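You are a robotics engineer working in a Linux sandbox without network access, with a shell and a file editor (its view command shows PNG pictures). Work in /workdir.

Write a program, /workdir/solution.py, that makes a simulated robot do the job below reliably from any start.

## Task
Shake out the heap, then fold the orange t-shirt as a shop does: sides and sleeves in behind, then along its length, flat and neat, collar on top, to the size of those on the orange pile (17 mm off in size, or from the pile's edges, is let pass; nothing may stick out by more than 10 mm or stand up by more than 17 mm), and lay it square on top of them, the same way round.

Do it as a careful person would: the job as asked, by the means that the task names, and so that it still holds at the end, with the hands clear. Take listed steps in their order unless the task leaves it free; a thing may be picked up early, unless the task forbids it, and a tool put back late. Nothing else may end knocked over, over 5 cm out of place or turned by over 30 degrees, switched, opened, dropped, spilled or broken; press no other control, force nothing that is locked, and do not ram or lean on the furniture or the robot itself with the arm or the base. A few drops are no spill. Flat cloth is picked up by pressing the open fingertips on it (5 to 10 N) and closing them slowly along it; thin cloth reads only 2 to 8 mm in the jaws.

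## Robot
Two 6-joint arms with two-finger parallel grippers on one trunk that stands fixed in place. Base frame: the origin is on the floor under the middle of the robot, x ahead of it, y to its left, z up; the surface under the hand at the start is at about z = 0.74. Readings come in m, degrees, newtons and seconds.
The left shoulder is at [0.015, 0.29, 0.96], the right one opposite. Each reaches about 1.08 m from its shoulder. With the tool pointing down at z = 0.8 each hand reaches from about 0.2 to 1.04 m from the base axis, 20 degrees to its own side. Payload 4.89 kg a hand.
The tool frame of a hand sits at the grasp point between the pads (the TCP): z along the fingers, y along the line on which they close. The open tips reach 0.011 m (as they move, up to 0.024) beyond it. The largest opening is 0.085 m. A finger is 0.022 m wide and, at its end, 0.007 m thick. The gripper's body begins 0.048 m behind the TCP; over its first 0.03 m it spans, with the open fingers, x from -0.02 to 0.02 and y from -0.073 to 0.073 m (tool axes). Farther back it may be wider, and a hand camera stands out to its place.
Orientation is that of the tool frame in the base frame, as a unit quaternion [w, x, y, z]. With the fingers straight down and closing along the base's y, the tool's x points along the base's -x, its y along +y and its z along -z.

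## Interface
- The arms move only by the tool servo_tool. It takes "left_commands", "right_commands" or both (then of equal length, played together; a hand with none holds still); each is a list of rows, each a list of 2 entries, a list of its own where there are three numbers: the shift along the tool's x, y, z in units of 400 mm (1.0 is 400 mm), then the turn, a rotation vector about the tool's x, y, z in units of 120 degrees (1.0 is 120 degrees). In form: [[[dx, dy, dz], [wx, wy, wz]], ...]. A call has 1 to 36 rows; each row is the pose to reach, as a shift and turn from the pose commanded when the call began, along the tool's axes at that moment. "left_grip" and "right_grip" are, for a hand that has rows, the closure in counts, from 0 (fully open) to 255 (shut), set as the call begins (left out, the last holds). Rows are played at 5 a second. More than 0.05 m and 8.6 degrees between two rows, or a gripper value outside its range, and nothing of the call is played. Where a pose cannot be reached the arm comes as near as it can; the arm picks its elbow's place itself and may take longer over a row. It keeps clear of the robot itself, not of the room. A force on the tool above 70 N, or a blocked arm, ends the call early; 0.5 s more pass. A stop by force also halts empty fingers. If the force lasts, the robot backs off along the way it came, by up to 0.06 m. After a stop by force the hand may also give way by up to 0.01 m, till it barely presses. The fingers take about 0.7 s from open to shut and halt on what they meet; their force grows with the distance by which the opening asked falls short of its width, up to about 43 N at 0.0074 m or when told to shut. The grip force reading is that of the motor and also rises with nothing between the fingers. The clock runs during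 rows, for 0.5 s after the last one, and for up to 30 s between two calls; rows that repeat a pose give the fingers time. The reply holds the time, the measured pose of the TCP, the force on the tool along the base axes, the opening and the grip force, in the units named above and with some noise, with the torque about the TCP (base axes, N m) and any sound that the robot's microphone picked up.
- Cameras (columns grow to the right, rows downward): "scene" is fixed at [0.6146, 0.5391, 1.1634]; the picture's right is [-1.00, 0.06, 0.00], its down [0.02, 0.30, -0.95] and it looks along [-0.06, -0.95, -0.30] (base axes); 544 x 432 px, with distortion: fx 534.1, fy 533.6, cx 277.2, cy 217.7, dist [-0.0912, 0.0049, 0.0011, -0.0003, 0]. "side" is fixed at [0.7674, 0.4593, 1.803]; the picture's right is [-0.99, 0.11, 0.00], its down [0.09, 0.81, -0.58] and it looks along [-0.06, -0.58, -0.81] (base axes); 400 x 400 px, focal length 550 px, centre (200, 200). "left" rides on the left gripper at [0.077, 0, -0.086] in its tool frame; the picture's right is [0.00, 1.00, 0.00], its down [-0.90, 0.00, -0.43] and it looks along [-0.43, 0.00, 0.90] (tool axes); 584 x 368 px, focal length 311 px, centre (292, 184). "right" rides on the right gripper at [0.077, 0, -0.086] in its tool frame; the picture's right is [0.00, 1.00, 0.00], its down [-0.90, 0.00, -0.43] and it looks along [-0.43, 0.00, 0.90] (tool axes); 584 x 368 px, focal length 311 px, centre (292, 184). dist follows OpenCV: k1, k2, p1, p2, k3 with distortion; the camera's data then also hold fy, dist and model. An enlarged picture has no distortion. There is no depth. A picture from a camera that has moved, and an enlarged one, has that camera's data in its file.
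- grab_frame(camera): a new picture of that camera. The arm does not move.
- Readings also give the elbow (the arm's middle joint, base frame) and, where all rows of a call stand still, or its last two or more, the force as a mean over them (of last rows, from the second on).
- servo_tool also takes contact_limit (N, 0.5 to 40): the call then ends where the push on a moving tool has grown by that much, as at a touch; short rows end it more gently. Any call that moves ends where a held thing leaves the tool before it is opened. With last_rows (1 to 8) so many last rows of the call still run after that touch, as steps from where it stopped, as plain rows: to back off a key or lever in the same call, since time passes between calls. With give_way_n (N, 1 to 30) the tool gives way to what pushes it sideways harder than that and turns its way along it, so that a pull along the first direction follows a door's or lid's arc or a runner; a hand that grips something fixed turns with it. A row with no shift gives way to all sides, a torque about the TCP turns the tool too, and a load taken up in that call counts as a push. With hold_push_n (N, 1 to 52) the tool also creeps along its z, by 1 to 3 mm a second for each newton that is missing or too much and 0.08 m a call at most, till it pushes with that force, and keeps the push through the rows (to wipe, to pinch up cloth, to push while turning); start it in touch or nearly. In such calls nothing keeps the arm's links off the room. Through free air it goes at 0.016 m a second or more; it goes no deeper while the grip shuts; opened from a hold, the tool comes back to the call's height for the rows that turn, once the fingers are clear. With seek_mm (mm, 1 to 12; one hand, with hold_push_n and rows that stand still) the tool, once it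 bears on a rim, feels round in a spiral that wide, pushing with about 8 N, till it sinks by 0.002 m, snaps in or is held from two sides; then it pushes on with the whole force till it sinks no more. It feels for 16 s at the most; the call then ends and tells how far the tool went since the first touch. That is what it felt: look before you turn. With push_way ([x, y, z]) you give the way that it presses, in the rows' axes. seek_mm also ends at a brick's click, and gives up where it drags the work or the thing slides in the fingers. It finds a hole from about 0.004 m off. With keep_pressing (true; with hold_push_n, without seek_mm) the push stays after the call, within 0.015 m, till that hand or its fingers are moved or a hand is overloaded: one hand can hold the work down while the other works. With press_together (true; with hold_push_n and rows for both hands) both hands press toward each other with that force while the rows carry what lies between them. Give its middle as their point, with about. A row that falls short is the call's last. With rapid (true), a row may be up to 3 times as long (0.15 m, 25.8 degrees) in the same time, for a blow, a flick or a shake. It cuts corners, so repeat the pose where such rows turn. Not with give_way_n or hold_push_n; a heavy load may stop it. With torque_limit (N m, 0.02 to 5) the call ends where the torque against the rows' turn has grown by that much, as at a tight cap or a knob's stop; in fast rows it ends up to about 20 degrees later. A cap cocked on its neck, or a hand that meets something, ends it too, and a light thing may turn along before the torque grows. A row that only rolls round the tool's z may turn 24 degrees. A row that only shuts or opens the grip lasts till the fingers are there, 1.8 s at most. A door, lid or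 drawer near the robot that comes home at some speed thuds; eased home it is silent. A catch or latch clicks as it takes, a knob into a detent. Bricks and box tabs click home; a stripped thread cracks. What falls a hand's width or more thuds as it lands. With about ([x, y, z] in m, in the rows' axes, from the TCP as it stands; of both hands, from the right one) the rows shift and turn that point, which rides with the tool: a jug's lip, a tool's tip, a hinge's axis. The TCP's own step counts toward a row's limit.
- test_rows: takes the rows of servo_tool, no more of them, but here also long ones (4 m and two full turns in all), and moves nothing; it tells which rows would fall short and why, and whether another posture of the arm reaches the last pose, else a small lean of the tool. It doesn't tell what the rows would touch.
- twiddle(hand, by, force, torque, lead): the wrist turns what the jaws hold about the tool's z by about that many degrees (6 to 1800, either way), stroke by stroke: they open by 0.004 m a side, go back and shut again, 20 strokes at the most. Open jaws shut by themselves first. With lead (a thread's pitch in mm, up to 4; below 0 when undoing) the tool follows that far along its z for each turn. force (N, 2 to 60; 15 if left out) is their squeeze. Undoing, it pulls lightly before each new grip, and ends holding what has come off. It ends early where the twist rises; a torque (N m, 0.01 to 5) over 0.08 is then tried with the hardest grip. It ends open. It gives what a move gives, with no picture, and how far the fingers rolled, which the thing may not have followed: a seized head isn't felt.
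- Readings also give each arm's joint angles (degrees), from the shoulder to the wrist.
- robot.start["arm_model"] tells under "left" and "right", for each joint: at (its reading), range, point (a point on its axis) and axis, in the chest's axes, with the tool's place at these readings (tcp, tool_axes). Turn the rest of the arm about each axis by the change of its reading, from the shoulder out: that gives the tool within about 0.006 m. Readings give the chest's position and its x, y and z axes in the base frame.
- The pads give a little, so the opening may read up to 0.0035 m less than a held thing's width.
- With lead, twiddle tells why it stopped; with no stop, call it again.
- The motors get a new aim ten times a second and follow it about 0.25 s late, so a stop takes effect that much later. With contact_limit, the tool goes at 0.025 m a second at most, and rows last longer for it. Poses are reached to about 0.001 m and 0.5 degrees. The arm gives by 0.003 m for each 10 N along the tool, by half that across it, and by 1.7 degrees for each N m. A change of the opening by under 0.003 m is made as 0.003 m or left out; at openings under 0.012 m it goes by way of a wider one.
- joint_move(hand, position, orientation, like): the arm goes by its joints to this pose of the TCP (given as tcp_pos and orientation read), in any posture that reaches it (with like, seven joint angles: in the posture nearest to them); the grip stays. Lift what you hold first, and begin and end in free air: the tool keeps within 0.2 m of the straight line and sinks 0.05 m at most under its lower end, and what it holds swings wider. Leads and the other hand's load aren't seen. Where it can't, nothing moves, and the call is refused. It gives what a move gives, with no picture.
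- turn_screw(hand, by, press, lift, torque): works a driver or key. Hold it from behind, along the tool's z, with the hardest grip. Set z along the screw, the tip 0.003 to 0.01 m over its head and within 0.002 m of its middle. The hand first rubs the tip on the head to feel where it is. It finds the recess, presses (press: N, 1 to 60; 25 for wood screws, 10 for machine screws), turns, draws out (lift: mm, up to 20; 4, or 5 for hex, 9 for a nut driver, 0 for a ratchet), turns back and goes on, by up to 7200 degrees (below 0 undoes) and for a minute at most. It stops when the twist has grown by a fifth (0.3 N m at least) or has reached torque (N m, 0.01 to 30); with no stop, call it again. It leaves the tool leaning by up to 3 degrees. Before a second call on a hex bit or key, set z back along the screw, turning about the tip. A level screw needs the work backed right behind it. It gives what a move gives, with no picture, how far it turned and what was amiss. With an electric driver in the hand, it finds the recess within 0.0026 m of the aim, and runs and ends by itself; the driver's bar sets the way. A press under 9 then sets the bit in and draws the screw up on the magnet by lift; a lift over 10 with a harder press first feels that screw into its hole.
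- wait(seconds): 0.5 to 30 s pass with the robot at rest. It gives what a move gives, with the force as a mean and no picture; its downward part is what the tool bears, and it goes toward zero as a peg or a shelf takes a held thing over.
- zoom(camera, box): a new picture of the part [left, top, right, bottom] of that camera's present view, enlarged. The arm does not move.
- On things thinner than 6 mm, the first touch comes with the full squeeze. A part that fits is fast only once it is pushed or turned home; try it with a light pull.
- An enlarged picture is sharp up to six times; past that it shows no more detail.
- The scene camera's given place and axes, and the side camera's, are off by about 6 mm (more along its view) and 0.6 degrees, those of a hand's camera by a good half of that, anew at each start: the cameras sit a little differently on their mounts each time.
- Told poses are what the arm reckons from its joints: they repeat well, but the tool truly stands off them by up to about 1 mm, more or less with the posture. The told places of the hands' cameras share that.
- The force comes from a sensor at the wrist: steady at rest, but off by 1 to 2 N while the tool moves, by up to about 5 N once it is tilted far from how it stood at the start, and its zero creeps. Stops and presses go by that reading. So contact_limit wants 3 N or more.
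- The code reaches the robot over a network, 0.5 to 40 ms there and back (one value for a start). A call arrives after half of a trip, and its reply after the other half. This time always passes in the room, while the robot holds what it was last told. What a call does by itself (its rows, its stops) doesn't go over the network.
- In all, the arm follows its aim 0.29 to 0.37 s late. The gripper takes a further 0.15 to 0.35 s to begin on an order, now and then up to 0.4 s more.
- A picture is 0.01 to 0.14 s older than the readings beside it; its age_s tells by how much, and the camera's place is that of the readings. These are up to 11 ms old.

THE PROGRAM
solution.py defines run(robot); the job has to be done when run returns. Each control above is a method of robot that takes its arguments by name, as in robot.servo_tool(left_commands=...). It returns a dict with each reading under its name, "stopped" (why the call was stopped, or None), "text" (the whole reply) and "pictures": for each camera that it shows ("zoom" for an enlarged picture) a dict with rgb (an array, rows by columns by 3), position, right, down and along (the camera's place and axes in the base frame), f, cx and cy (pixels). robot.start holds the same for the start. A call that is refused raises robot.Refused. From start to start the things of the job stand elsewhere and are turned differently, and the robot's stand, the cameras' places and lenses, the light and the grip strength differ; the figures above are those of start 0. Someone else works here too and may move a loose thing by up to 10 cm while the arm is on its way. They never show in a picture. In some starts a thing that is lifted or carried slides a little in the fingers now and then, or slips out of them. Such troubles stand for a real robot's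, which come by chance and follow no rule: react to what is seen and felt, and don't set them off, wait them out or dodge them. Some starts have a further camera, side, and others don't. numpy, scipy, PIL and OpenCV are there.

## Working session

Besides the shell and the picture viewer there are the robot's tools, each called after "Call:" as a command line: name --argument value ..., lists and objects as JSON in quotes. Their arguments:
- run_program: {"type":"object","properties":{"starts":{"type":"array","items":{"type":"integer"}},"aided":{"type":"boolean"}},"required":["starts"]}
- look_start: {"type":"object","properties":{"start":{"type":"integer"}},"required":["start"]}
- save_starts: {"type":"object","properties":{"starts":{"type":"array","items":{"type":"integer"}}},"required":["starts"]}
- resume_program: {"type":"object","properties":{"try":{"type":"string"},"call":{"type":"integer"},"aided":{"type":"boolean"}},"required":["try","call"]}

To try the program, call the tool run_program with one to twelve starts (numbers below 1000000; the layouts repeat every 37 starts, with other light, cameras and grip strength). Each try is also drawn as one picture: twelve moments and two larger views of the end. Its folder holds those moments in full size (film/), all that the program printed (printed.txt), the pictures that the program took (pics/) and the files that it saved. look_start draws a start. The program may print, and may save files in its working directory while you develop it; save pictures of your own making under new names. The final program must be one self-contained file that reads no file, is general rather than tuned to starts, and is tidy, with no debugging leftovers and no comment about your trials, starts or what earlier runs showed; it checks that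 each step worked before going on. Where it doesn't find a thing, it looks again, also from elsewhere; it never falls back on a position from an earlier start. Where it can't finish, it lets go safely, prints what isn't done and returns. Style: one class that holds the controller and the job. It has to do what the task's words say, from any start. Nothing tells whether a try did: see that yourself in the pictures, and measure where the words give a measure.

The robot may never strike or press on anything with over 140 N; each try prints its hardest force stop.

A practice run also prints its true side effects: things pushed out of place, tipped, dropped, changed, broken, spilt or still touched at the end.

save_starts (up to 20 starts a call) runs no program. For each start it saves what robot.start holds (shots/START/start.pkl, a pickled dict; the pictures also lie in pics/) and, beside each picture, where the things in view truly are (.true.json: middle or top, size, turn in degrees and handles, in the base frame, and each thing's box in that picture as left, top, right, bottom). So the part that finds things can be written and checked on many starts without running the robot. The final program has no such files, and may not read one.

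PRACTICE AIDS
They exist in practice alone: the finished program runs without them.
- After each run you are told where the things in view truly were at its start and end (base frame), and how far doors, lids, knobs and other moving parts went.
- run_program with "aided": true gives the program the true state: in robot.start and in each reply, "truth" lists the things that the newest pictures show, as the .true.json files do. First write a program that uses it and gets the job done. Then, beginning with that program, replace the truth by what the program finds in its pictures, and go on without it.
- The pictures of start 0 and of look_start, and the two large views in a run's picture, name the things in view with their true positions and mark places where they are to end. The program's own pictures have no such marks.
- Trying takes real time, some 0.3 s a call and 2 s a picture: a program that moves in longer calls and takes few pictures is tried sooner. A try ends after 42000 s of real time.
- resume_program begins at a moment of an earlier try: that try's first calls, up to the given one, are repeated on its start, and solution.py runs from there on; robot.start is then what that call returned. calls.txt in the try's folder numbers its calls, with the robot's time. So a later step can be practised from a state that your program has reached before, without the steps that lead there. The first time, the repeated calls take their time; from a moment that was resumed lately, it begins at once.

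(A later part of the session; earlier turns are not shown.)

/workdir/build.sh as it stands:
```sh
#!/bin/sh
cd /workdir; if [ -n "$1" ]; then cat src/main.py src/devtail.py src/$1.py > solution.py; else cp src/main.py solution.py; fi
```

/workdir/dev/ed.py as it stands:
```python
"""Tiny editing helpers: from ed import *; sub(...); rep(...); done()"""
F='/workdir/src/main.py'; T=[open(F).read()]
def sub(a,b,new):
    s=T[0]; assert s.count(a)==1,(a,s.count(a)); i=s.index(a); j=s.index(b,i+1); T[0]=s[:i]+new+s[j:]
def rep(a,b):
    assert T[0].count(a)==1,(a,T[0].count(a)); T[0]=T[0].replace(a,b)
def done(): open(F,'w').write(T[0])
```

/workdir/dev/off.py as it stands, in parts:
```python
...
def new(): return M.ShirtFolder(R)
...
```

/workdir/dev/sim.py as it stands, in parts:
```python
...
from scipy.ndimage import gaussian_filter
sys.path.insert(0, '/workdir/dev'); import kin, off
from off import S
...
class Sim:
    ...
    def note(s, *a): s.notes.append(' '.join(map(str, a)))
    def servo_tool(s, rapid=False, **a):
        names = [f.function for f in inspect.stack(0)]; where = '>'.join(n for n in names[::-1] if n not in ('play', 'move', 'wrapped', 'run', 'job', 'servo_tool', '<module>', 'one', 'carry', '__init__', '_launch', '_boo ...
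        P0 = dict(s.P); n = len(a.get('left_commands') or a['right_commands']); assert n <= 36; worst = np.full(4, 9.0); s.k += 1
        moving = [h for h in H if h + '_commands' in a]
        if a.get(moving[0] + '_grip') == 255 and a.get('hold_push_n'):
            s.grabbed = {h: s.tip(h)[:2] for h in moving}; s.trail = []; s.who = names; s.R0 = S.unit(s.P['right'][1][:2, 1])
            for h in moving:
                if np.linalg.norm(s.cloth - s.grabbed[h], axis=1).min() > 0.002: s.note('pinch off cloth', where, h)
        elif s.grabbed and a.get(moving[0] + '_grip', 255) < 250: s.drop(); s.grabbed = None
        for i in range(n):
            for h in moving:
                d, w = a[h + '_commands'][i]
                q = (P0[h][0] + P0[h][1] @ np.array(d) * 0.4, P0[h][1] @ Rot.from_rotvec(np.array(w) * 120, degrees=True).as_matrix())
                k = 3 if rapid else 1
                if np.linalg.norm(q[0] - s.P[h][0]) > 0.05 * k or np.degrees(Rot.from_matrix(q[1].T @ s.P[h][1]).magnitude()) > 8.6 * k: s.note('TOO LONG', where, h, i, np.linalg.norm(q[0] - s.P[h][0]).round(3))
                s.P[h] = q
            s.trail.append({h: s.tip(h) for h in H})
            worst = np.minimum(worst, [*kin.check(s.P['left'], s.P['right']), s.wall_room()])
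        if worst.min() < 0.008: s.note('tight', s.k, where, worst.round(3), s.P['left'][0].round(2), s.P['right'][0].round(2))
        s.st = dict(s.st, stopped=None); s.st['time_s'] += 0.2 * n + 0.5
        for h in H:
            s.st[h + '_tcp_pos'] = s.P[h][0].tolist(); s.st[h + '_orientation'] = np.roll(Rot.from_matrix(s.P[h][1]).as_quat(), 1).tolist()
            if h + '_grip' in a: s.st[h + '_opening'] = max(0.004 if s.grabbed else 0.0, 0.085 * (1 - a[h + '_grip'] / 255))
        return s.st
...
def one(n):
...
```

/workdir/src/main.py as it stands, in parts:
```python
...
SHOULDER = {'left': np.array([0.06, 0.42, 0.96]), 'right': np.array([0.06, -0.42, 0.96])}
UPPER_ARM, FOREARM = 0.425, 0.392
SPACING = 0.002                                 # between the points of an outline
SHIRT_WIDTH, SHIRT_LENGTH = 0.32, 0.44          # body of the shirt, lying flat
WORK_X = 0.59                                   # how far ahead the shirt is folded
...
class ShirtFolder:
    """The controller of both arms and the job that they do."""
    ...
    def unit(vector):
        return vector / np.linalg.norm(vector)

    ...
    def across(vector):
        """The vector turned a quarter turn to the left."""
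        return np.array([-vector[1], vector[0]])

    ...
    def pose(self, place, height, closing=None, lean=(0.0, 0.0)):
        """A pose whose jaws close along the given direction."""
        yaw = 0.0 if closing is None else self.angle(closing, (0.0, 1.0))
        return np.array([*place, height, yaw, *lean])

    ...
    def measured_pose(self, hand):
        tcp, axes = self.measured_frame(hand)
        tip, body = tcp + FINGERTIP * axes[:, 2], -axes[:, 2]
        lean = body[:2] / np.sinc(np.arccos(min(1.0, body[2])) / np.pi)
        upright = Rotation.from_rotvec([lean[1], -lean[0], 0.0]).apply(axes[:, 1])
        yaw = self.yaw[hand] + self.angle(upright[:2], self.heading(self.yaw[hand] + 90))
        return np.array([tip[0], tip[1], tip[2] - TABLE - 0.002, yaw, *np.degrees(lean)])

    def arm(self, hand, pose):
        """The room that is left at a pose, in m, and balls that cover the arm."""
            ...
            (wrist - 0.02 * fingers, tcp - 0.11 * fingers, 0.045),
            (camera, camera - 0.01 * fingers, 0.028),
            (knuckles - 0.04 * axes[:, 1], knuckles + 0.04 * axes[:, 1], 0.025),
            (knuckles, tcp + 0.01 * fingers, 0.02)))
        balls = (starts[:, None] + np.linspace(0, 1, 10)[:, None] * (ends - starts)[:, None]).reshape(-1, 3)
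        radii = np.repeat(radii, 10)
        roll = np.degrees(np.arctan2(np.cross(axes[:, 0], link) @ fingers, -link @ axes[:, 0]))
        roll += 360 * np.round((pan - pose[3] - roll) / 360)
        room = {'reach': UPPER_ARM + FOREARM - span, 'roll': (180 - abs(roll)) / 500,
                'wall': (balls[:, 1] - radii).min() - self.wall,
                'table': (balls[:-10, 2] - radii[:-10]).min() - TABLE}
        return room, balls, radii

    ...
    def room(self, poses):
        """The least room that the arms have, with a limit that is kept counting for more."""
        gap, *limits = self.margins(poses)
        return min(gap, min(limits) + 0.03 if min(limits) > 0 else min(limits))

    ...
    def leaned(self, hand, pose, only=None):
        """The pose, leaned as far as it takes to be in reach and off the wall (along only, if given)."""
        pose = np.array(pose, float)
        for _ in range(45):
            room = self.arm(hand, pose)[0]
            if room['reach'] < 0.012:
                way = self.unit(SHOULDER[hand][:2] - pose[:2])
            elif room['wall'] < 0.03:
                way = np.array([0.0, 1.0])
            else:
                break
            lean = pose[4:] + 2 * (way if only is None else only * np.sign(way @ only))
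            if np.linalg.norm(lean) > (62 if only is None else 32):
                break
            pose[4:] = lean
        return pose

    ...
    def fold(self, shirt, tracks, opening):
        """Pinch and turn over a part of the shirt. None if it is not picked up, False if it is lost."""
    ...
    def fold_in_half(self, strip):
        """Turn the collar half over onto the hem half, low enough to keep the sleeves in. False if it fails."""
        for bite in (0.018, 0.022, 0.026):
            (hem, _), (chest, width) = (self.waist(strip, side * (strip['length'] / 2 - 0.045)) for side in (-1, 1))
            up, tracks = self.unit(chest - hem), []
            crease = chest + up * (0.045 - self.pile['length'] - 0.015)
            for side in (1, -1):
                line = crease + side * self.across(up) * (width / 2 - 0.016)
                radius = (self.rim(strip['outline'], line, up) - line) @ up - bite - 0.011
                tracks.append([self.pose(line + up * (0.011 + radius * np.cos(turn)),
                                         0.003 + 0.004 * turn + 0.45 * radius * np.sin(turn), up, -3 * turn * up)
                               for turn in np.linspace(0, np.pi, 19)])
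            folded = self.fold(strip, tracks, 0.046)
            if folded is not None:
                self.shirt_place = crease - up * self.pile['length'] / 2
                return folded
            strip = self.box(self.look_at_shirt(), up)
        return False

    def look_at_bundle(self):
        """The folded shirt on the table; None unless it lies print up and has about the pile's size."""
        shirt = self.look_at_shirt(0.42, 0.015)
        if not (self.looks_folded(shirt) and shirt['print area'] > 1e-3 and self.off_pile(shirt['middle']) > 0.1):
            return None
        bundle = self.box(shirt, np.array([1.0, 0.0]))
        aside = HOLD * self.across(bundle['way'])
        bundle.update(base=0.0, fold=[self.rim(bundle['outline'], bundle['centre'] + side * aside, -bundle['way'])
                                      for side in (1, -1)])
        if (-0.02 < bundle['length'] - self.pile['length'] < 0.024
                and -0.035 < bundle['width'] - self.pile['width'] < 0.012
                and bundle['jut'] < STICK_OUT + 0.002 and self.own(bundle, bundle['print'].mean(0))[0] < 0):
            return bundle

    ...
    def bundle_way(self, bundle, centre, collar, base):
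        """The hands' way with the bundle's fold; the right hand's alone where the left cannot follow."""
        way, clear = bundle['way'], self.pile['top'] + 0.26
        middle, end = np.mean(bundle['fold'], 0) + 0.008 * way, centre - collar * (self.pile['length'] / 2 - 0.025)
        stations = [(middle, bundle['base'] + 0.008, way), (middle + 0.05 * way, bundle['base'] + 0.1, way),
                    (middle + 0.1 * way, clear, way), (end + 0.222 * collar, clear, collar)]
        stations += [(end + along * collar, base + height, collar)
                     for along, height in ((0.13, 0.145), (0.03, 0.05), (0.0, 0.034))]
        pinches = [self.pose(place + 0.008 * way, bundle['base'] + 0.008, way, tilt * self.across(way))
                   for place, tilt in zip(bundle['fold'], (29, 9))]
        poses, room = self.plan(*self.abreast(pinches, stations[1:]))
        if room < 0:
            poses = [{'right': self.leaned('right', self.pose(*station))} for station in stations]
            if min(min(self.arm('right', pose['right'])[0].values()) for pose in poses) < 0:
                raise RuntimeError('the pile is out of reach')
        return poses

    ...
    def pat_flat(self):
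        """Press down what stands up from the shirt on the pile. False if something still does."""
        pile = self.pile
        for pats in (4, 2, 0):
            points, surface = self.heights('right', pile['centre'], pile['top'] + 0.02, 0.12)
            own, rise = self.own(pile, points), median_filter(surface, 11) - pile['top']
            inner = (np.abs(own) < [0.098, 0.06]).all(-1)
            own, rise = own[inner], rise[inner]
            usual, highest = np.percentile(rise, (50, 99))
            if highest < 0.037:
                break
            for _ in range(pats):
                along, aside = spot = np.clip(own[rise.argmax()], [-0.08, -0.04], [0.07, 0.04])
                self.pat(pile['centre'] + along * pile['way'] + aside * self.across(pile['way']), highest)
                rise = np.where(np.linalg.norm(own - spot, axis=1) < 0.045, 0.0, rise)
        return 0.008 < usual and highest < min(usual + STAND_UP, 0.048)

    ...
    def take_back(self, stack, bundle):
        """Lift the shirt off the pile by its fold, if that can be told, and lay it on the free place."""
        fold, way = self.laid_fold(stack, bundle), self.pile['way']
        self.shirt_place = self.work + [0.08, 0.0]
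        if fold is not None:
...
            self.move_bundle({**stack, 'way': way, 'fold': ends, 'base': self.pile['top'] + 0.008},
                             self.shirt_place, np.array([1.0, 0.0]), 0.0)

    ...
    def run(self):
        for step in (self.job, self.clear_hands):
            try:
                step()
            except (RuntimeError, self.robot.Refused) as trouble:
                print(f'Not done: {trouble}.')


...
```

```bash
cd /workdir && python3 - <<'E'
import sys; sys.path.insert(0,'/workdir/dev')
from ed import *
rep("""UPPER_ARM, FOREARM = 0.425, 0.392
""","""UPPER_ARM, FOREARM = 0.425, 0.392
NEAREST = 0.155                                 # how near the forearm's end can come to the shoulder
""")
rep("room = {'reach': UPPER_ARM + FOREARM - span, 'roll'","room = {'reach': UPPER_ARM + FOREARM - span, 'elbow': span - NEAREST, 'roll'")
rep("""                way = np.array([0.0, 1.0])
""","""                way = np.array([0.0, 1.0])
            elif room['elbow'] < 0.012:
                way = self.unit(pose[:2] - SHOULDER[hand][:2])
""")
rep("self.pile['length'] - 0.015)","self.pile['length'] - 0.013)")
rep("(-0.02 < bundle['length']","(-0.026 < bundle['length']")
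rep("""            inner = (np.abs(own) < [0.098, 0.06]).all(-1)
""","""            inner = ((own > [-0.098, -0.06]) & (own < [0.066, 0.06])).all(-1)       # clear of the rims
""")
done()
s=open('dev/sim.py').read()
if 'NEAR' not in s:
    s=s.replace("        if worst.min() < 0.008:","        for h in moving:\n            t = off.new(); t.state = {h + '_tcp_pos': s.P[h][0], h + '_orientation': np.roll(Rot.from_matrix(s.P[h][1]).as_quat(), 1)}; e = t.arm(h, t.measured_pose(h))[0]['elbow']\n            if e < 0.003: s.note('NEAR', s.k, where, h, round(e, 3))\n        if worst.min() < 0.008:")
    open('dev/sim.py','w').write(s)
E
OMP_NUM_THREADS=1 timeout 560 python3 dev/sim.py | cut -c1-230 | sed 's/cal {.*} lay/lay/'
```

```text
L0 ok t=188 calls=168 pics=61 cpu=14 ext [-0.11  -0.084] [0.118 0.086] lay hands 2 room 32 leans [[28, 28, 28, 28, 28, 28, 28], [9, 9, 9, 9, 9, 12, 12]]
L1 ok t=184 calls=160 pics=57 cpu=13 ext [-0.112 -0.083] [0.118 0.087] lay hands 2 room 43 leans [[29, 29, 29, 29, 29, 29, 29], [9, 9, 9, 9, 9, 9, 9]]
L2 ok t=182 calls=160 pics=57 cpu=13 ext [-0.112 -0.085] [0.117 0.084] cal {'left': [-0.07, 0.03], 'right': [-0.06, -0.03]}
   tight 123 fold_in_half>fold>let_go [0.093 0.008 0.05  0.243] [0.8  0.21 0.89] [0.8  0.07 0.89] lay hands 2 room 41 leans [[28, 28, 28, 28, 28, 28, 28], [9, 9, 7, 9, 9, 9, 9]]
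L3 ok t=181 calls=160 pics=57 cpu=12 ext [-0.112 -0.086] [0.117 0.084] lay hands 2 room 43 leans [[28, 28, 28, 28, 28, 28, 28], [8, 8, 8, 8, 8, 8, 8]]
L4 FAIL the shirt lies on the pile, but not square and flat in ['finish'] t=232 calls=192 pics=67 cpu=17 ext [-0.112 -0.083] [0.116 0.089] lay hands 2 room 42 leans [[28, 28, 28, 3
L5 ok t=184 calls=162 pics=58 cpu=13 ext [-0.112 -0.087] [0.115 0.082] lay hands 2 room 22 leans [[28, 28, 28, 33, 28, 28, 28], [9, 9, 9, 19, 16, 9, 9]]
L6 ok t=181 calls=156 pics=55 cpu=13 ext [-0.111 -0.088] [0.118 0.088] lay hands 2 room 33 leans [[29, 29, 29, 44, 29, 29, 29], [9, 9, 9, 20, 9, 9, 9]]
L7 ok t=189 calls=160 pics=57 cpu=13 ext [-0.111 -0.087] [0.117 0.083] lay hands 2 room 39 leans [[28, 28, 28, 57, 32, 28, 28], [9, 9, 9, 9, 9, 9, 9]]
L8 ok t=187 calls=159 pics=56 cpu=14 ext [-0.113 -0.085] [0.115 0.085] lay hands 1  leans [[0, 0, 0, 0, 0, 0, 0]]
L9 ok t=185 calls=162 pics=58 cpu=13 ext [-0.112 -0.087] [0.117 0.083] lay hands 2 room 33 leans [[29, 29, 29, 32, 29, 29, 29], [9, 9, 9, 9, 9, 10, 10]]
L10 ok t=184 calls=162 pics=58 cpu=14 ext [-0.112 -0.084] [0.115 0.085] lay hands 2 room 25 leans [[29, 29, 29, 30, 29, 29, 29], [9, 9, 9, 9, 9, 12, 14]]
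L11 ok t=191 calls=172 pics=63 cpu=15 ext [-0.111 -0.084] [0.116 0.087] lay hands 2 room 32 leans [[28, 28, 28, 28, 28, 28, 28], [8, 8, 8, 8, 12, 12, 12]]
L12 ok t=187 calls=160 pics=57 cpu=13 ext [-0.111 -0.084] [0.116 0.087] cal {'left': [0.11, 0.01], 'right': [0.16, 0.01]}
   tight 27 open_out>shake_out>pinch [0.008 0.091 0.035 0.205] [ 0.7  -0.23  0.82] [ 0.87 -0.35  0.82] lay hands 2 room 41 leans [[29, 29, 29, 47, 29, 29, 29], [9, 9, 9, 9, 9, 9, 9]]
L13 ok t=185 calls=160 pics=57 cpu=13 ext [-0.112 -0.084] [0.117 0.086] lay hands 2 room 35 leans [[29, 29, 29, 73, 39, 29, 29], [9, 9, 9, 14, 10, 9, 9]]
   tight 141 put_on_pile>move_bundle [0.005 0.058 0.043 0.055] [ 0.79 -0.38  1.04] [ 0.79 -0.48  1.06]
L14 ok t=190 calls=174 pics=64 cpu=14 ext [-0.109 -0.087] [0.12  0.084] lay hands 2 room 16 leans [[29, 29, 29, 42, 31, 29, 29], [9, 9, 9, 28, 20, 16, 14]]
L15 ok t=185 calls=162 pics=58 cpu=15 ext [-0.112 -0.084] [0.117 0.087] lay hands 2 room 32 leans [[29, 29, 29, 30, 29, 29, 29], [9, 9, 9, 12, 12, 10, 9]]
L16 ok t=195 calls=176 pics=65 cpu=15 ext [-0.111 -0.083] [0.118 0.088] lay hands 2 room 19 leans [[29, 29, 29, 45, 29, 29, 29], [9, 9, 9, 12, 16, 16, 16]]
L17 ok t=185 calls=160 pics=57 cpu=13 ext [-0.112 -0.086] [0.117 0.083] lay hands 2 room 41 leans [[29, 29, 29, 32, 29, 29, 29], [9, 9, 9, 9, 9, 9, 9]]
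L18 ok t=182 calls=160 pics=57 cpu=12 ext [-0.111 -0.084] [0.117 0.087] cal {'left': [0.09, 0.03], 'right': [0.12, -0.03]}
   tight 123 fold_in_half>fold>let_go [0.092 0.005 0.049 0.238] [0.8  0.19 0.89] [0.8  0.05 0.89] lay hands 2 room 42 leans [[28, 28, 28, 28, 28, 28, 28], [9, 9, 9, 9, 9, 9, 9]]
L19 ok t=188 calls=168 pics=61 cpu=13 ext [-0.112 -0.083] [0.115 0.086] lay hands 2 room 18 leans [[29, 29, 29, 29, 29, 29, 32], [9, 9, 9, 9, 9, 16, 17]]
L20 ok t=186 calls=160 pics=57 cpu=13 ext [-0.112 -0.085] [0.116 0.086] lay hands 2 room 29 leans [[28, 28, 28, 28, 28, 28, 28], [9, 9, 9, 9, 9, 9, 9]]
L21 ok t=184 calls=156 pics=55 cpu=13 ext [-0.111 -0.086] [0.118 0.087] cal {'left': [-0.27, -0.01], 'right': [-0.22, -0.02]}
   tight 27 open_out>shake_out>pinch [0.008 0.084 0.052 0.148] [ 0.71 -0.24  0.82] [ 0.88 -0.36  0.82] lay hands 2 room 40 leans [[29, 29, 29, 29, 29, 29, 29], [9, 9, 9, 9, 9, 9, 9]]
L22 ok t=184 calls=160 pics=57 cpu=14 ext [-0.111 -0.086] [0.118 0.084] lay hands 2 room 42 leans [[29, 29, 29, 29, 29, 29, 29], [9, 9, 9, 9, 9, 9, 9]]
L23 ok t=186 calls=160 pics=57 cpu=14 ext [-0.111 -0.085] [0.117 0.085] lay hands 2 room 43 leans [[28, 28, 28, 28, 28, 28, 28], [9, 9, 9, 9, 9, 9, 9]]
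L24 ok t=182 calls=160 pics=57 cpu=13 ext [-0.111 -0.087] [0.118 0.084] lay hands 2 room 42 leans [[28, 28, 28, 28, 28, 28, 28], [9, 9, 9, 9, 9, 9, 12]]
L25 ok t=186 calls=164 pics=59 cpu=14 ext [-0.112 -0.085] [0.116 0.083] lay hands 2 room 31 leans [[29, 29, 29, 29, 29, 29, 29], [9, 9, 9, 9, 9, 12, 12]]
L26 ok t=187 calls=158 pics=56 cpu=14 ext [-0.112 -0.084] [0.117 0.089] lay hands 2 room 20 leans [[29, 29, 29, 36, 30, 35, 36], [9, 9, 9, 9, 9, 8, 7]]
L27 ok t=184 calls=160 pics=57 cpu=13 ext [-0.112 -0.084] [0.117 0.087] lay hands 2 room 43 leans [[29, 29, 29, 29, 29, 29, 29], [9, 9, 9, 9, 9, 9, 9]]
L28 ok t=184 calls=160 pics=57 cpu=13 ext [-0.112 -0.085] [0.117 0.086] lay hands 2 room 32 leans [[29, 29, 29, 29, 29, 29, 29], [9, 9, 9, 12, 10, 9, 9]]
L29 ok t=193 calls=176 pics=65 cpu=15 ext [-0.111 -0.084] [0.116 0.085] lay hands 2 room 19 leans [[29, 29, 29, 29, 29, 30, 36], [9, 9, 9, 9, 9, 16, 15]]
L30 ok t=192 calls=176 pics=65 cpu=14 ext [-0.112 -0.086] [0.115 0.083] lay hands 2 room 25 leans [[28, 28, 28, 28, 28, 32, 40], [9, 9, 9, 9, 9, 17, 18]]
L31 ok t=182 calls=160 pics=57 cpu=13 ext [-0.112 -0.083] [0.116 0.088] lay hands 2 room 34 leans [[29, 29, 29, 29, 29, 29, 29], [9, 9, 9, 10, 9, 9, 9]]
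L32 ok t=195 calls=176 pics=65 cpu=15 ext [-0.111 -0.083] [0.117 0.086] lay hands 2 room 20 leans [[29, 29, 29, 58, 36, 33, 34], [9, 9, 9, 24, 22, 21, 22]]
L33 ok t=185 calls=160 pics=57 cpu=13 ext [-0.112 -0.084] [0.116 0.086] lay hands 2 room 42 leans [[28, 28, 28, 36, 28, 28, 28], [9, 9, 9, 9, 9, 9, 9]]
L34 ok t=184 calls=156 pics=55 cpu=13 ext [-0.111 -0.083] [0.117 0.09 ] lay hands 2 room 16 leans [[29, 29, 29, 30, 29, 29, 31], [9, 9, 9, 9, 9, 9, 7]]
L35 ok t=183 calls=160 pics=57 cpu=13 ext [-0.111 -0.084] [0.117 0.087] lay hands 2 room 38 leans [[28, 28, 28, 28, 28, 28, 28], [9, 9, 9, 9, 9, 9, 11]]
L36 ok t=186 calls=160 pics=57 cpu=14 ext [-0.111 -0.084] [0.117 0.086] lay hands 2 room 42 leans [[28, 28, 28, 39, 28, 28, 28], [9, 9, 9, 9, 9, 9, 9]]
```

```bash
cd /workdir && python3 - <<'E'
import sys; sys.path.insert(0,'/workdir/dev')
from ed import *
rep("(end + 0.222 * collar, clear, collar)]","(end + 0.198 * collar, clear, collar)]")
rep("in ((0.13, 0.145), (0.03, 0.05), (0.0, 0.034))]","in ((0.196, 0.228), (0.13, 0.145), (0.03, 0.05), (0.0, 0.034))]")
done()
E
cat > /tmp/t.py <<'E'
import sys; sys.path.insert(0,'/workdir/dev')
import sim, off, numpy as np
from scipy.ndimage import median_filter
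h=off.M.ShirtFolder.heights
def spy(s,*a):
    p,z=h(s,*a)
    if 'way' in s.pile:
        own=s.own(s.pile,p); rise=median_filter(z,11)-s.pile['top']; inner=((own>[-.098,-.06])&(own<[.066,.06])).all(-1)
        print('top',s.pile['top'],np.percentile(rise[inner],[50,95,99,100]).round(3), own[inner][rise[inner].argmax()].round(3))
    return p,z
off.M.ShirtFolder.heights=spy
print(sim.one(4))
E
OMP_NUM_THREADS=1 python3 /tmp/t.py | cut -c1-200; OMP_NUM_THREADS=1 python3 dev/sim.py 7 13 32 16 14 29 | cut -c1-260 | sed 's/cal {.*} lay/lay/'
```

```text
top 0.036000000000000004 [0.019 0.02  0.069 0.069] [-0.086  0.003]
top 0.036000000000000004 [0.019 0.02  0.069 0.069] [-0.086  0.003]
top 0.036000000000000004 [0.019 0.02  0.069 0.069] [-0.086  0.003]
L4 FAIL the shirt lies on the pile, but not square and flat in ['finish'] t=232 calls=192 pics=67 cpu=17 ext [-0.112 -0.083] [0.116 0.089] cal {'left': [0.25, 0.02], 'right': [0.24, 0.01]} lay hands 2
L7 ok t=189 calls=160 pics=57 cpu=12 ext [-0.111 -0.087] [0.117 0.083] lay hands 2 room 39 leans [[28, 28, 28, 51, 47, 32, 28, 28], [9, 9, 9, 9, 9, 9, 9, 9]]
L13 ok t=185 calls=160 pics=57 cpu=12 ext [-0.112 -0.084] [0.117 0.086] lay hands 2 room 36 leans [[29, 29, 29, 60, 60, 39, 29, 29], [9, 9, 9, 12, 12, 10, 9, 9]]
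   tight 141 put_on_pile>move_bundle [0.006 0.058 0.043 0.052] [ 0.77 -0.37  1.05] [ 0.77 -0.47  1.06]
L32 ok t=196 calls=176 pics=65 cpu=14 ext [-0.111 -0.083] [0.117 0.086] lay hands 2 room 20 leans [[29, 29, 29, 52, 51, 36, 33, 34], [9, 9, 9, 24, 24, 22, 21, 22]]
L16 ok t=195 calls=176 pics=65 cpu=14 ext [-0.111 -0.083] [0.118 0.088] lay hands 2 room 19 leans [[29, 29, 29, 43, 39, 29, 29, 29], [9, 9, 9, 14, 14, 16, 16, 16]]
L14 ok t=190 calls=174 pics=64 cpu=14 ext [-0.109 -0.087] [0.12  0.084] lay hands 2 room 20 leans [[29, 29, 29, 41, 41, 31, 29, 29], [9, 9, 9, 26, 24, 20, 16, 14]]
L29 ok t=193 calls=176 pics=65 cpu=14 ext [-0.111 -0.084] [0.116 0.085] lay hands 2 room 19 leans [[29, 29, 29, 29, 29, 29, 30, 36], [9, 9, 9, 9, 9, 9, 16, 15]]
```

```bash
cd /workdir && python3 - <<'E'
import sys; sys.path.insert(0,'/workdir/dev')
from ed import *
rep("except (RuntimeError, self.robot.Refused) as trouble:","except (RuntimeError, ValueError, cv2.error, self.robot.Refused) as trouble:")
done()
import re,ast
s=open('src/main.py').read(); t=ast.parse(s)
names=[n.name for n in ast.walk(t) if isinstance(n,ast.FunctionDef)]+re.findall(r'^([A-Z_, ]+) =',s,re.M)
for n in sum((x.replace(' ','').split(',') for x in names),[]):
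    if len(re.findall(r'\b'+n+r'\b',s))<2: print('unused',n)
print([i+1 for i,l in enumerate(s.split('\n')) if len(l)>120]); print([l.strip() for l in s.split('\n') if '#' in l and '-----' not in l])
E
diff src/main_021.py src/main.py; cp src/main.py src/main_022.py; ./build.sh; cmp solution.py src/main.py && OMP_NUM_THREADS=1 python3 dev/sim.py 24 8 | cut -c1-200
```

```text
unused __init__
[1041]
['FINGERTIP = 0.023                               # shut fingertips beyond the TCP', 'CAMERA = np.array([0.077, 0.0, -0.086])         # hand camera in the tool frame', "NEAREST = 0.155                                 # how near the forearm's end can come to the shoulder", 'SPACING = 0.002                                 # between the points of an outline', 'SHIRT_WIDTH, SHIRT_LENGTH = 0.32, 0.44          # body of the shirt, lying flat', 'WORK_X = 0.59                                   # how far ahead the shirt is folded', 'SPREAD = 0.014                                  # by how much a bundle widens when it is hung and laid', 'TAPER = 0.009                                   # the hem is folded so much narrower, to stay hidden', "HOLD = 0.044                                    # from the middle of the bundle's fold to each hand", 'PATIENCE = 1100                                 # seconds after which no new attempt is begun', 'if hem or self.shows_front(shirt):      # the cuffs are best: they lie on either side of the chest', 'inner = ((own > [-0.098, -0.06]) & (own < [0.066, 0.06])).all(-1)       # clear of the rims']
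23a24
> NEAREST = 0.155                                 # how near the forearm's end can come to the shoulder
155c156
<         room = {'reach': UPPER_ARM + FOREARM - span, 'roll': (180 - abs(roll)) / 500,
---
>         room = {'reach': UPPER_ARM + FOREARM - span, 'elbow': span - NEAREST, 'roll': (180 - abs(roll)) / 500,
199a201,202
>             elif room['elbow'] < 0.012:
>                 way = self.unit(pose[:2] - SHOULDER[hand][:2])
930c933
<             crease = chest + up * (0.045 - self.pile['length'] - 0.015)
---
>             crease = chest + up * (0.045 - self.pile['length'] - 0.013)
953c956
<         if (-0.02 < bundle['length'] - self.pile['length'] < 0.024
---
>         if (-0.026 < bundle['length'] - self.pile['length'] < 0.024
965c968
<                     (middle + 0.1 * way, clear, way), (end + 0.222 * collar, clear, collar)]
---
>                     (middle + 0.1 * way, clear, way), (end + 0.198 * collar, clear, collar)]
967c970
<                      for along, height in ((0.13, 0.145), (0.03, 0.05), (0.0, 0.034))]
---
>                      for along, height in ((0.196, 0.228), (0.13, 0.145), (0.03, 0.05), (0.0, 0.034))]
1015c1018
<             inner = (np.abs(own) < [0.098, 0.06]).all(-1)
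---
>             inner = ((own > [-0.098, -0.06]) & (own < [0.066, 0.06])).all(-1)       # clear of the rims
1085c1088
<             except (RuntimeError, self.robot.Refused) as trouble:
---
>             except (RuntimeError, ValueError, cv2.error, self.robot.Refused) as trouble:
L24 ok t=182 calls=160 pics=57 cpu=14 ext [-0.111 -0.087] [0.118 0.084] cal {'left': [-0.22, -0.02], 'right': [-0.17, -0.05]} lay hands 2 room 42 leans [[28, 28, 28, 28, 28, 28, 28, 28], [9, 9, 9, 9, 
L8 ok t=187 calls=159 pics=56 cpu=14 ext [-0.113 -0.085] [0.115 0.085] cal {'left': [-0.08, 0.0], 'right': [-0.14, 0.05]} lay hands 1  leans [[0, 0, 0, 0, 0, 0, 0, 0]]
```

```bash
cd /workdir && python3 - <<'E'
import sys; sys.path.insert(0,'/workdir/dev')
from ed import *
rep("""            ends = [self.pile['centre'] + fold[0] * way + (fold[1] + side * HOLD) * self.across(way) for side in (1, -1)]
""","""            middle = self.pile['centre'] + fold[0] * way + fold[1] * self.across(way)
            ends = [middle + side * HOLD * self.across(way) for side in (1, -1)]
""")
done()
E
awk 'length>120' src/main.py; cp src/main.py src/main_022.py; ./build.sh; cmp solution.py src/main.py && python3 -c "import ast;ast.parse(open('solution.py').read())" && sed -n 1034,1050p solution.py
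```

```text
        self.move({'right': over}, speed=0.02)

    def take_back(self, stack, bundle):
        """Lift the shirt off the pile by its fold, if that can be told, and lay it on the free place."""
        fold, way = self.laid_fold(stack, bundle), self.pile['way']
        self.shirt_place = self.work + [0.08, 0.0]
        if fold is not None:
            middle = self.pile['centre'] + fold[0] * way + fold[1] * self.across(way)
            ends = [middle + side * HOLD * self.across(way) for side in (1, -1)]
            self.move_bundle({**stack, 'way': way, 'fold': ends, 'base': self.pile['top'] + 0.008},
                             self.shirt_place, np.array([1.0, 0.0]), 0.0)

    def put_on_pile(self):
        """Lay the folded shirt on the pile. Gives the bundle as it lay before, or None if it is not laid."""
        for _ in range(3):
            bundle = self.look_at_bundle()
            if bundle is None:
```

Call:
run_program --starts '[212,213,214,215,216,217,218,219,220,221,222,223]'

```text
start 212: the program ran to its end; ended at 242 s after 178 calls; force stops 0; side effects: none; picture: runs/022_start212/film.png
truly, at the start (base frame, m): orange t-shirt middle [0.8, -0.174, 0.772], its own corners (two of the hem, then the upper outer ends) [[0.72, -0.172, 0.741], [0.793, -0.17, 0.741], [0.842, -0.276, 0.741], [0.751, -0.093, 0.741]], the middle of its top edge [0.882, -0.202, 0.745], 21% lying open; folded orange t-shirt middle [0.447, -0.36, 0.771], turned -91.0 degrees; folded orange t-shirt middle [0.457, -0.358, 0.75], turned -94.0 degrees
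truly, at the end (base frame, m): orange t-shirt middle [0.441, -0.357, 0.796], its own corners (two of the hem, then the upper outer ends) [[0.515, -0.353, 0.783], [0.518, -0.367, 0.793], [0.43, -0.369, 0.79], [0.465, -0.354, 0.805]], the middle of its top edge [0.551, -0.359, 0.783], 25% lying open; folded orange t-shirt middle [0.447, -0.36, 0.771], turned -91.0 degrees; folded orange t-shirt middle [0.457, -0.358, 0.75], turned -94.0 degrees

start 213: the program ran to its end; ended at 229 s after 175 calls; force stops 0; side effects: none; picture: runs/022_start213/film.png
truly, at the start (base frame, m): orange t-shirt middle [0.752, -0.215, 0.772], its own corners (two of the hem, then the upper outer ends) [[0.676, -0.192, 0.741], [0.747, -0.21, 0.741], [0.763, -0.325, 0.741], [0.728, -0.124, 0.741]], the middle of its top edge [0.823, -0.266, 0.745], 20% lying open; folded orange t-shirt middle [0.461, -0.393, 0.771], turned -91.0 degrees; folded orange t-shirt middle [0.471, -0.391, 0.75], turned -94.0 degrees
truly, at the end (base frame, m): orange t-shirt middle [0.456, -0.395, 0.795], its own corners (two of the hem, then the upper outer ends) [[0.542, -0.389, 0.794], [0.537, -0.416, 0.793], [0.471, -0.427, 0.793], [0.467, -0.38, 0.802]], the middle of its top edge [0.567, -0.391, 0.783], 25% lying open; folded orange t-shirt middle [0.461, -0.393, 0.771], turned -91.0 degrees; folded orange t-shirt middle [0.471, -0.391, 0.75], turned -94.0 degrees

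start 214: the program ran to its end; ended at 254 s after 194 calls; force stops 0; side effects: none; picture: runs/022_start214/film.png
truly, at the start (base frame, m): orange t-shirt middle [0.699, -0.098, 0.772], its own corners (two of the hem, then the upper outer ends) [[0.621, -0.114, 0.741], [0.691, -0.095, 0.741], [0.762, -0.189, 0.741], [0.633, -0.03, 0.741]], the middle of its top edge [0.785, -0.108, 0.745], 20% lying open; folded orange t-shirt middle [0.473, -0.415, 0.771], turned -60.0 degrees; folded orange t-shirt middle [0.479, -0.41, 0.75], turned -62.0 degrees
truly, at the end (base frame, m): orange t-shirt middle [0.465, -0.42, 0.794], its own corners (two of the hem, then the upper outer ends) [[0.537, -0.344, 0.789], [0.557, -0.383, 0.791], [0.484, -0.453, 0.794], [0.458, -0.389, 0.791]], the middle of its top edge [0.557, -0.367, 0.789], 26% lying open; folded orange t-shirt middle [0.473, -0.415, 0.771], turned -60.0 degrees; folded orange t-shirt middle [0.479, -0.41, 0.75], turned -62.0 degrees

start 215: the program ran to its end; ended at 859 s after 527 calls; force stops 0; side effects: none; picture: runs/022_start215/film.png
truly, at the start (base frame, m): orange t-shirt middle [0.752, -0.121, 0.772], its own corners (two of the hem, then the upper outer ends) [[0.673, -0.116, 0.741], [0.746, -0.116, 0.741], [0.79, -0.224, 0.741], [0.706, -0.038, 0.741]], the middle of its top edge [0.833, -0.153, 0.745], 21% lying open; folded orange t-shirt middle [0.495, -0.392, 0.771], turned -56.0 degrees; folded orange t-shirt middle [0.5, -0.387, 0.75], turned -59.0 degrees
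truly, at the end (base frame, m): orange t-shirt middle [0.483, -0.405, 0.794], its own corners (two of the hem, then the upper outer ends) [[0.559, -0.329, 0.791], [0.571, -0.387, 0.786], [0.523, -0.426, 0.796], [0.475, -0.382, 0.796]], the middle of its top edge [0.567, -0.335, 0.788], 26% lying open; folded orange t-shirt middle [0.495, -0.392, 0.771], turned -56.0 degrees; folded orange t-shirt middle [0.5, -0.387, 0.75], turned -59.0 degrees

start 216: the program ran to its end; ended at 258 s after 182 calls; force stops 0; side effects: none; picture: runs/022_start216/film.png
truly, at the start (base frame, m): orange t-shirt middle [0.655, -0.113, 0.772], its own corners (two of the hem, then the upper outer ends) [[0.578, -0.093, 0.741], [0.649, -0.107, 0.741], [0.672, -0.222, 0.741], [0.625, -0.023, 0.741]], the middle of its top edge [0.728, -0.159, 0.745], 21% lying open; folded orange t-shirt middle [0.419, -0.319, 0.771], turned -121.0 degrees; folded orange t-shirt middle [0.427, -0.316, 0.75], turned -124.0 degrees
truly, at the end (base frame, m): orange t-shirt middle [0.414, -0.309, 0.795], its own corners (two of the hem, then the upper outer ends) [[0.511, -0.34, 0.785], [0.476, -0.371, 0.792], [0.419, -0.319, 0.795], [0.449, -0.299, 0.79]], the middle of its top edge [0.507, -0.362, 0.783], 26% lying open; folded orange t-shirt middle [0.419, -0.319, 0.771], turned -121.0 degrees; folded orange t-shirt middle [0.427, -0.316, 0.75], turned -124.0 degrees

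start 217: the program ran to its end; ended at 284 s after 196 calls; force stops 0; side effects: none; picture: runs/022_start217/film.png
truly, at the start (base frame, m): orange t-shirt middle [0.762, -0.151, 0.772], its own corners (two of the hem, then the upper outer ends) [[0.686, -0.176, 0.741], [0.754, -0.149, 0.741], [0.835, -0.234, 0.741], [0.689, -0.091, 0.741]], the middle of its top edge [0.848, -0.152, 0.745], 21% lying open; folded orange t-shirt middle [0.538, -0.508, 0.771], turned -88.0 degrees; folded orange t-shirt middle [0.548, -0.503, 0.75], turned -91.0 degrees
truly, at the end (base frame, m): orange t-shirt middle [0.522, -0.514, 0.793], its own corners (two of the hem, then the upper outer ends) [[0.621, -0.491, 0.785], [0.619, -0.573, 0.788], [0.52, -0.559, 0.797], [0.547, -0.51, 0.798]], the middle of its top edge [0.628, -0.519, 0.784], 27% lying open; folded orange t-shirt middle [0.538, -0.508, 0.771], turned -88.0 degrees; folded orange t-shirt middle [0.548, -0.503, 0.75], turned -91.0 degrees

start 218: the program ran to its end; ended at 260 s after 183 calls; force stops 0; side effects: none; picture: runs/022_start218/film.png
truly, at the start (base frame, m): orange t-shirt middle [0.822, -0.205, 0.772], its own corners (two of the hem, then the upper outer ends) [[0.745, -0.185, 0.741], [0.816, -0.199, 0.741], [0.839, -0.314, 0.741], [0.793, -0.115, 0.741]], the middle of its top edge [0.895, -0.252, 0.745], 20% lying open; folded orange t-shirt middle [0.467, -0.426, 0.771], turned -103.0 degrees; folded orange t-shirt middle [0.477, -0.427, 0.75], turned -106.0 degrees
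truly, at the end (base frame, m): orange t-shirt middle [0.463, -0.424, 0.795], its own corners (two of the hem, then the upper outer ends) [[0.553, -0.441, 0.796], [0.528, -0.471, 0.787], [0.467, -0.472, 0.792], [0.48, -0.411, 0.791]], the middle of its top edge [0.57, -0.439, 0.783], 25% lying open; folded orange t-shirt middle [0.467, -0.426, 0.771], turned -103.0 degrees; folded orange t-shirt middle [0.477, -0.427, 0.75], turned -106.0 degrees

start 219: the program ran to its end; ended at 239 s after 176 calls; force stops 0; side effects: none; picture: runs/022_start219/film.png
truly, at the start (base frame, m): orange t-shirt middle [0.807, -0.336, 0.772], its own corners (two of the hem, then the upper outer ends) [[0.73, -0.356, 0.741], [0.8, -0.334, 0.741], [0.875, -0.423, 0.741], [0.738, -0.271, 0.741]], the middle of its top edge [0.894, -0.342, 0.745], 20% lying open; folded orange t-shirt middle [0.411, -0.511, 0.771], turned -79.0 degrees; folded orange t-shirt middle [0.422, -0.499, 0.75], turned -82.0 degrees
truly, at the end (base frame, m): orange t-shirt middle [0.398, -0.519, 0.794], its own corners (two of the hem, then the upper outer ends) [[0.488, -0.513, 0.796], [0.477, -0.526, 0.791], [0.433, -0.576, 0.793], [0.395, -0.513, 0.798]], the middle of its top edge [0.501, -0.492, 0.784], 25% lying open; folded orange t-shirt middle [0.411, -0.511, 0.771], turned -79.0 degrees; folded orange t-shirt middle [0.422, -0.499, 0.75], turned -82.0 degrees

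start 220: the program ran to its end; ended at 240 s after 175 calls; force stops 0; side effects: none; picture: runs/022_start220/film.png
truly, at the start (base frame, m): orange t-shirt middle [0.768, -0.136, 0.772], its own corners (two of the hem, then the upper outer ends) [[0.694, -0.166, 0.741], [0.76, -0.135, 0.741], [0.846, -0.214, 0.741], [0.691, -0.081, 0.741]], the middle of its top edge [0.855, -0.131, 0.745], 21% lying open; folded orange t-shirt middle [0.362, -0.295, 0.771], turned -96.0 degrees; folded orange t-shirt middle [0.372, -0.298, 0.75], turned -99.0 degrees
truly, at the end (base frame, m): orange t-shirt middle [0.357, -0.29, 0.795], its own corners (two of the hem, then the upper outer ends) [[0.452, -0.284, 0.795], [0.439, -0.314, 0.8], [0.363, -0.324, 0.793], [0.38, -0.261, 0.791]], the middle of its top edge [0.463, -0.3, 0.789], 25% lying open; folded orange t-shirt middle [0.362, -0.295, 0.771], turned -96.0 degrees; folded orange t-shirt middle [0.372, -0.298, 0.75], turned -99.0 degrees

start 221: the program ran to its end; ended at 250 s after 173 calls; force stops 0; side effects: none; picture: runs/022_start221/film.png
truly, at the start (base frame, m): orange t-shirt middle [0.826, -0.27, 0.772], its own corners (two of the hem, then the upper outer ends) [[0.748, -0.252, 0.741], [0.82, -0.264, 0.741], [0.846, -0.378, 0.741], [0.794, -0.18, 0.741]], the middle of its top edge [0.9, -0.314, 0.745], 20% lying open; folded orange t-shirt middle [0.536, -0.467, 0.771], turned -77.0 degrees; folded orange t-shirt middle [0.546, -0.454, 0.75], turned -79.0 degrees
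truly, at the end (base frame, m): orange t-shirt middle [0.529, -0.472, 0.794], its own corners (two of the hem, then the upper outer ends) [[0.62, -0.443, 0.784], [0.606, -0.499, 0.793], [0.565, -0.503, 0.792], [0.546, -0.445, 0.795]], the middle of its top edge [0.627, -0.443, 0.783], 25% lying open; folded orange t-shirt middle [0.536, -0.467, 0.771], turned -77.0 degrees; folded orange t-shirt middle [0.546, -0.454, 0.75], turned -79.0 degrees

start 222: the program ran to its end; ended at 246 s after 173 calls; force stops 0; side effects: none; picture: runs/022_start222/film.png
truly, at the start (base frame, m): orange t-shirt middle [0.712, -0.095, 0.772], its own corners (two of the hem, then the upper outer ends) [[0.634, -0.112, 0.741], [0.704, -0.093, 0.741], [0.775, -0.185, 0.741], [0.646, -0.028, 0.741]], the middle of its top edge [0.798, -0.105, 0.745], 20% lying open; folded orange t-shirt middle [0.467, -0.394, 0.771], turned -74.0 degrees; folded orange t-shirt middle [0.476, -0.382, 0.75], turned -77.0 degrees
truly, at the end (base frame, m): orange t-shirt middle [0.45, -0.398, 0.794], its own corners (two of the hem, then the upper outer ends) [[0.534, -0.341, 0.787], [0.534, -0.403, 0.794], [0.485, -0.435, 0.797], [0.448, -0.368, 0.79]], the middle of its top edge [0.553, -0.381, 0.783], 26% lying open; folded orange t-shirt middle [0.467, -0.394, 0.771], turned -74.0 degrees; folded orange t-shirt middle [0.476, -0.382, 0.75], turned -77.0 degrees

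start 223: the program ran to its end; ended at 253 s after 175 calls; force stops 0; side effects: none; picture: runs/022_start223/film.png
truly, at the start (base frame, m): orange t-shirt middle [0.775, -0.262, 0.772], its own corners (two of the hem, then the upper outer ends) [[0.696, -0.251, 0.741], [0.769, -0.257, 0.741], [0.804, -0.369, 0.741], [0.736, -0.176, 0.741]], the middle of its top edge [0.853, -0.301, 0.745], 21% lying open; folded orange t-shirt middle [0.432, -0.374, 0.771], turned -91.0 degrees; folded orange t-shirt middle [0.442, -0.372, 0.75], turned -94.0 degrees
truly, at the end (base frame, m): orange t-shirt middle [0.426, -0.375, 0.795], its own corners (two of the hem, then the upper outer ends) [[0.516, -0.376, 0.797], [0.519, -0.407, 0.786], [0.43, -0.393, 0.792], [0.451, -0.356, 0.793]], the middle of its top edge [0.53, -0.373, 0.789], 25% lying open; folded orange t-shirt middle [0.432, -0.374, 0.771], turned -91.0 degrees; folded orange t-shirt middle [0.442, -0.372, 0.75], turned -94.0 degrees
```

```bash
cd /workdir; ls runs/022_start212 runs/022_start212/film; ls runs/022_start212/pics | tail -24; cat runs/022_start212/pics/$(ls runs/022_start212/pics | grep zoom.json | tail -1); echo; cat runs/022_*/printed.txt; tail -14 runs/022_start212/calls.txt
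```

```text
runs/022_start212:
calls.txt
film
film.png
pics
printed.txt
solution.py

runs/022_start212/film:
00_0s.png
01_20s.png
02_34s.png
03_52s.png
04_73s.png
05_93s.png
06_107s.png
07_131s.png
08_154s.png
09_187s.png
10_209s.png
11_242s.png
182_right.json
182_right.png
183_zoom.json
183_zoom.png
186_right.json
186_right.png
187_zoom.json
187_zoom.png
196_right.json
196_right.png
197_zoom.json
197_zoom.png
199_right.json
199_right.png
200_zoom.json
200_zoom.png
202_right.json
202_right.png
203_zoom.json
203_zoom.png
205_right.json
205_right.png
206_zoom.json
206_zoom.png
{"position": [0.3867, -0.3593, 1.1602], "right": [0.0044, 1.0, -0.0003], "down": [0.971, -0.0042, 0.2393], "along": [0.2393, -0.0013, -0.971], "f": 557.8, "cx": 282.1, "cy": 231.6, "age_s": 0.043}
165 233.6 s servo_tool
166 235.6 s servo_tool
167 235.7 s grab_frame
168 235.7 s zoom
169 237.1 s servo_tool
170 237.1 s grab_frame
171 237.2 s zoom
172 238.6 s servo_tool
173 238.6 s grab_frame
174 238.6 s zoom
175 241.0 s servo_tool
176 241.1 s grab_frame
177 241.1 s zoom
178 242.4 s servo_tool
```

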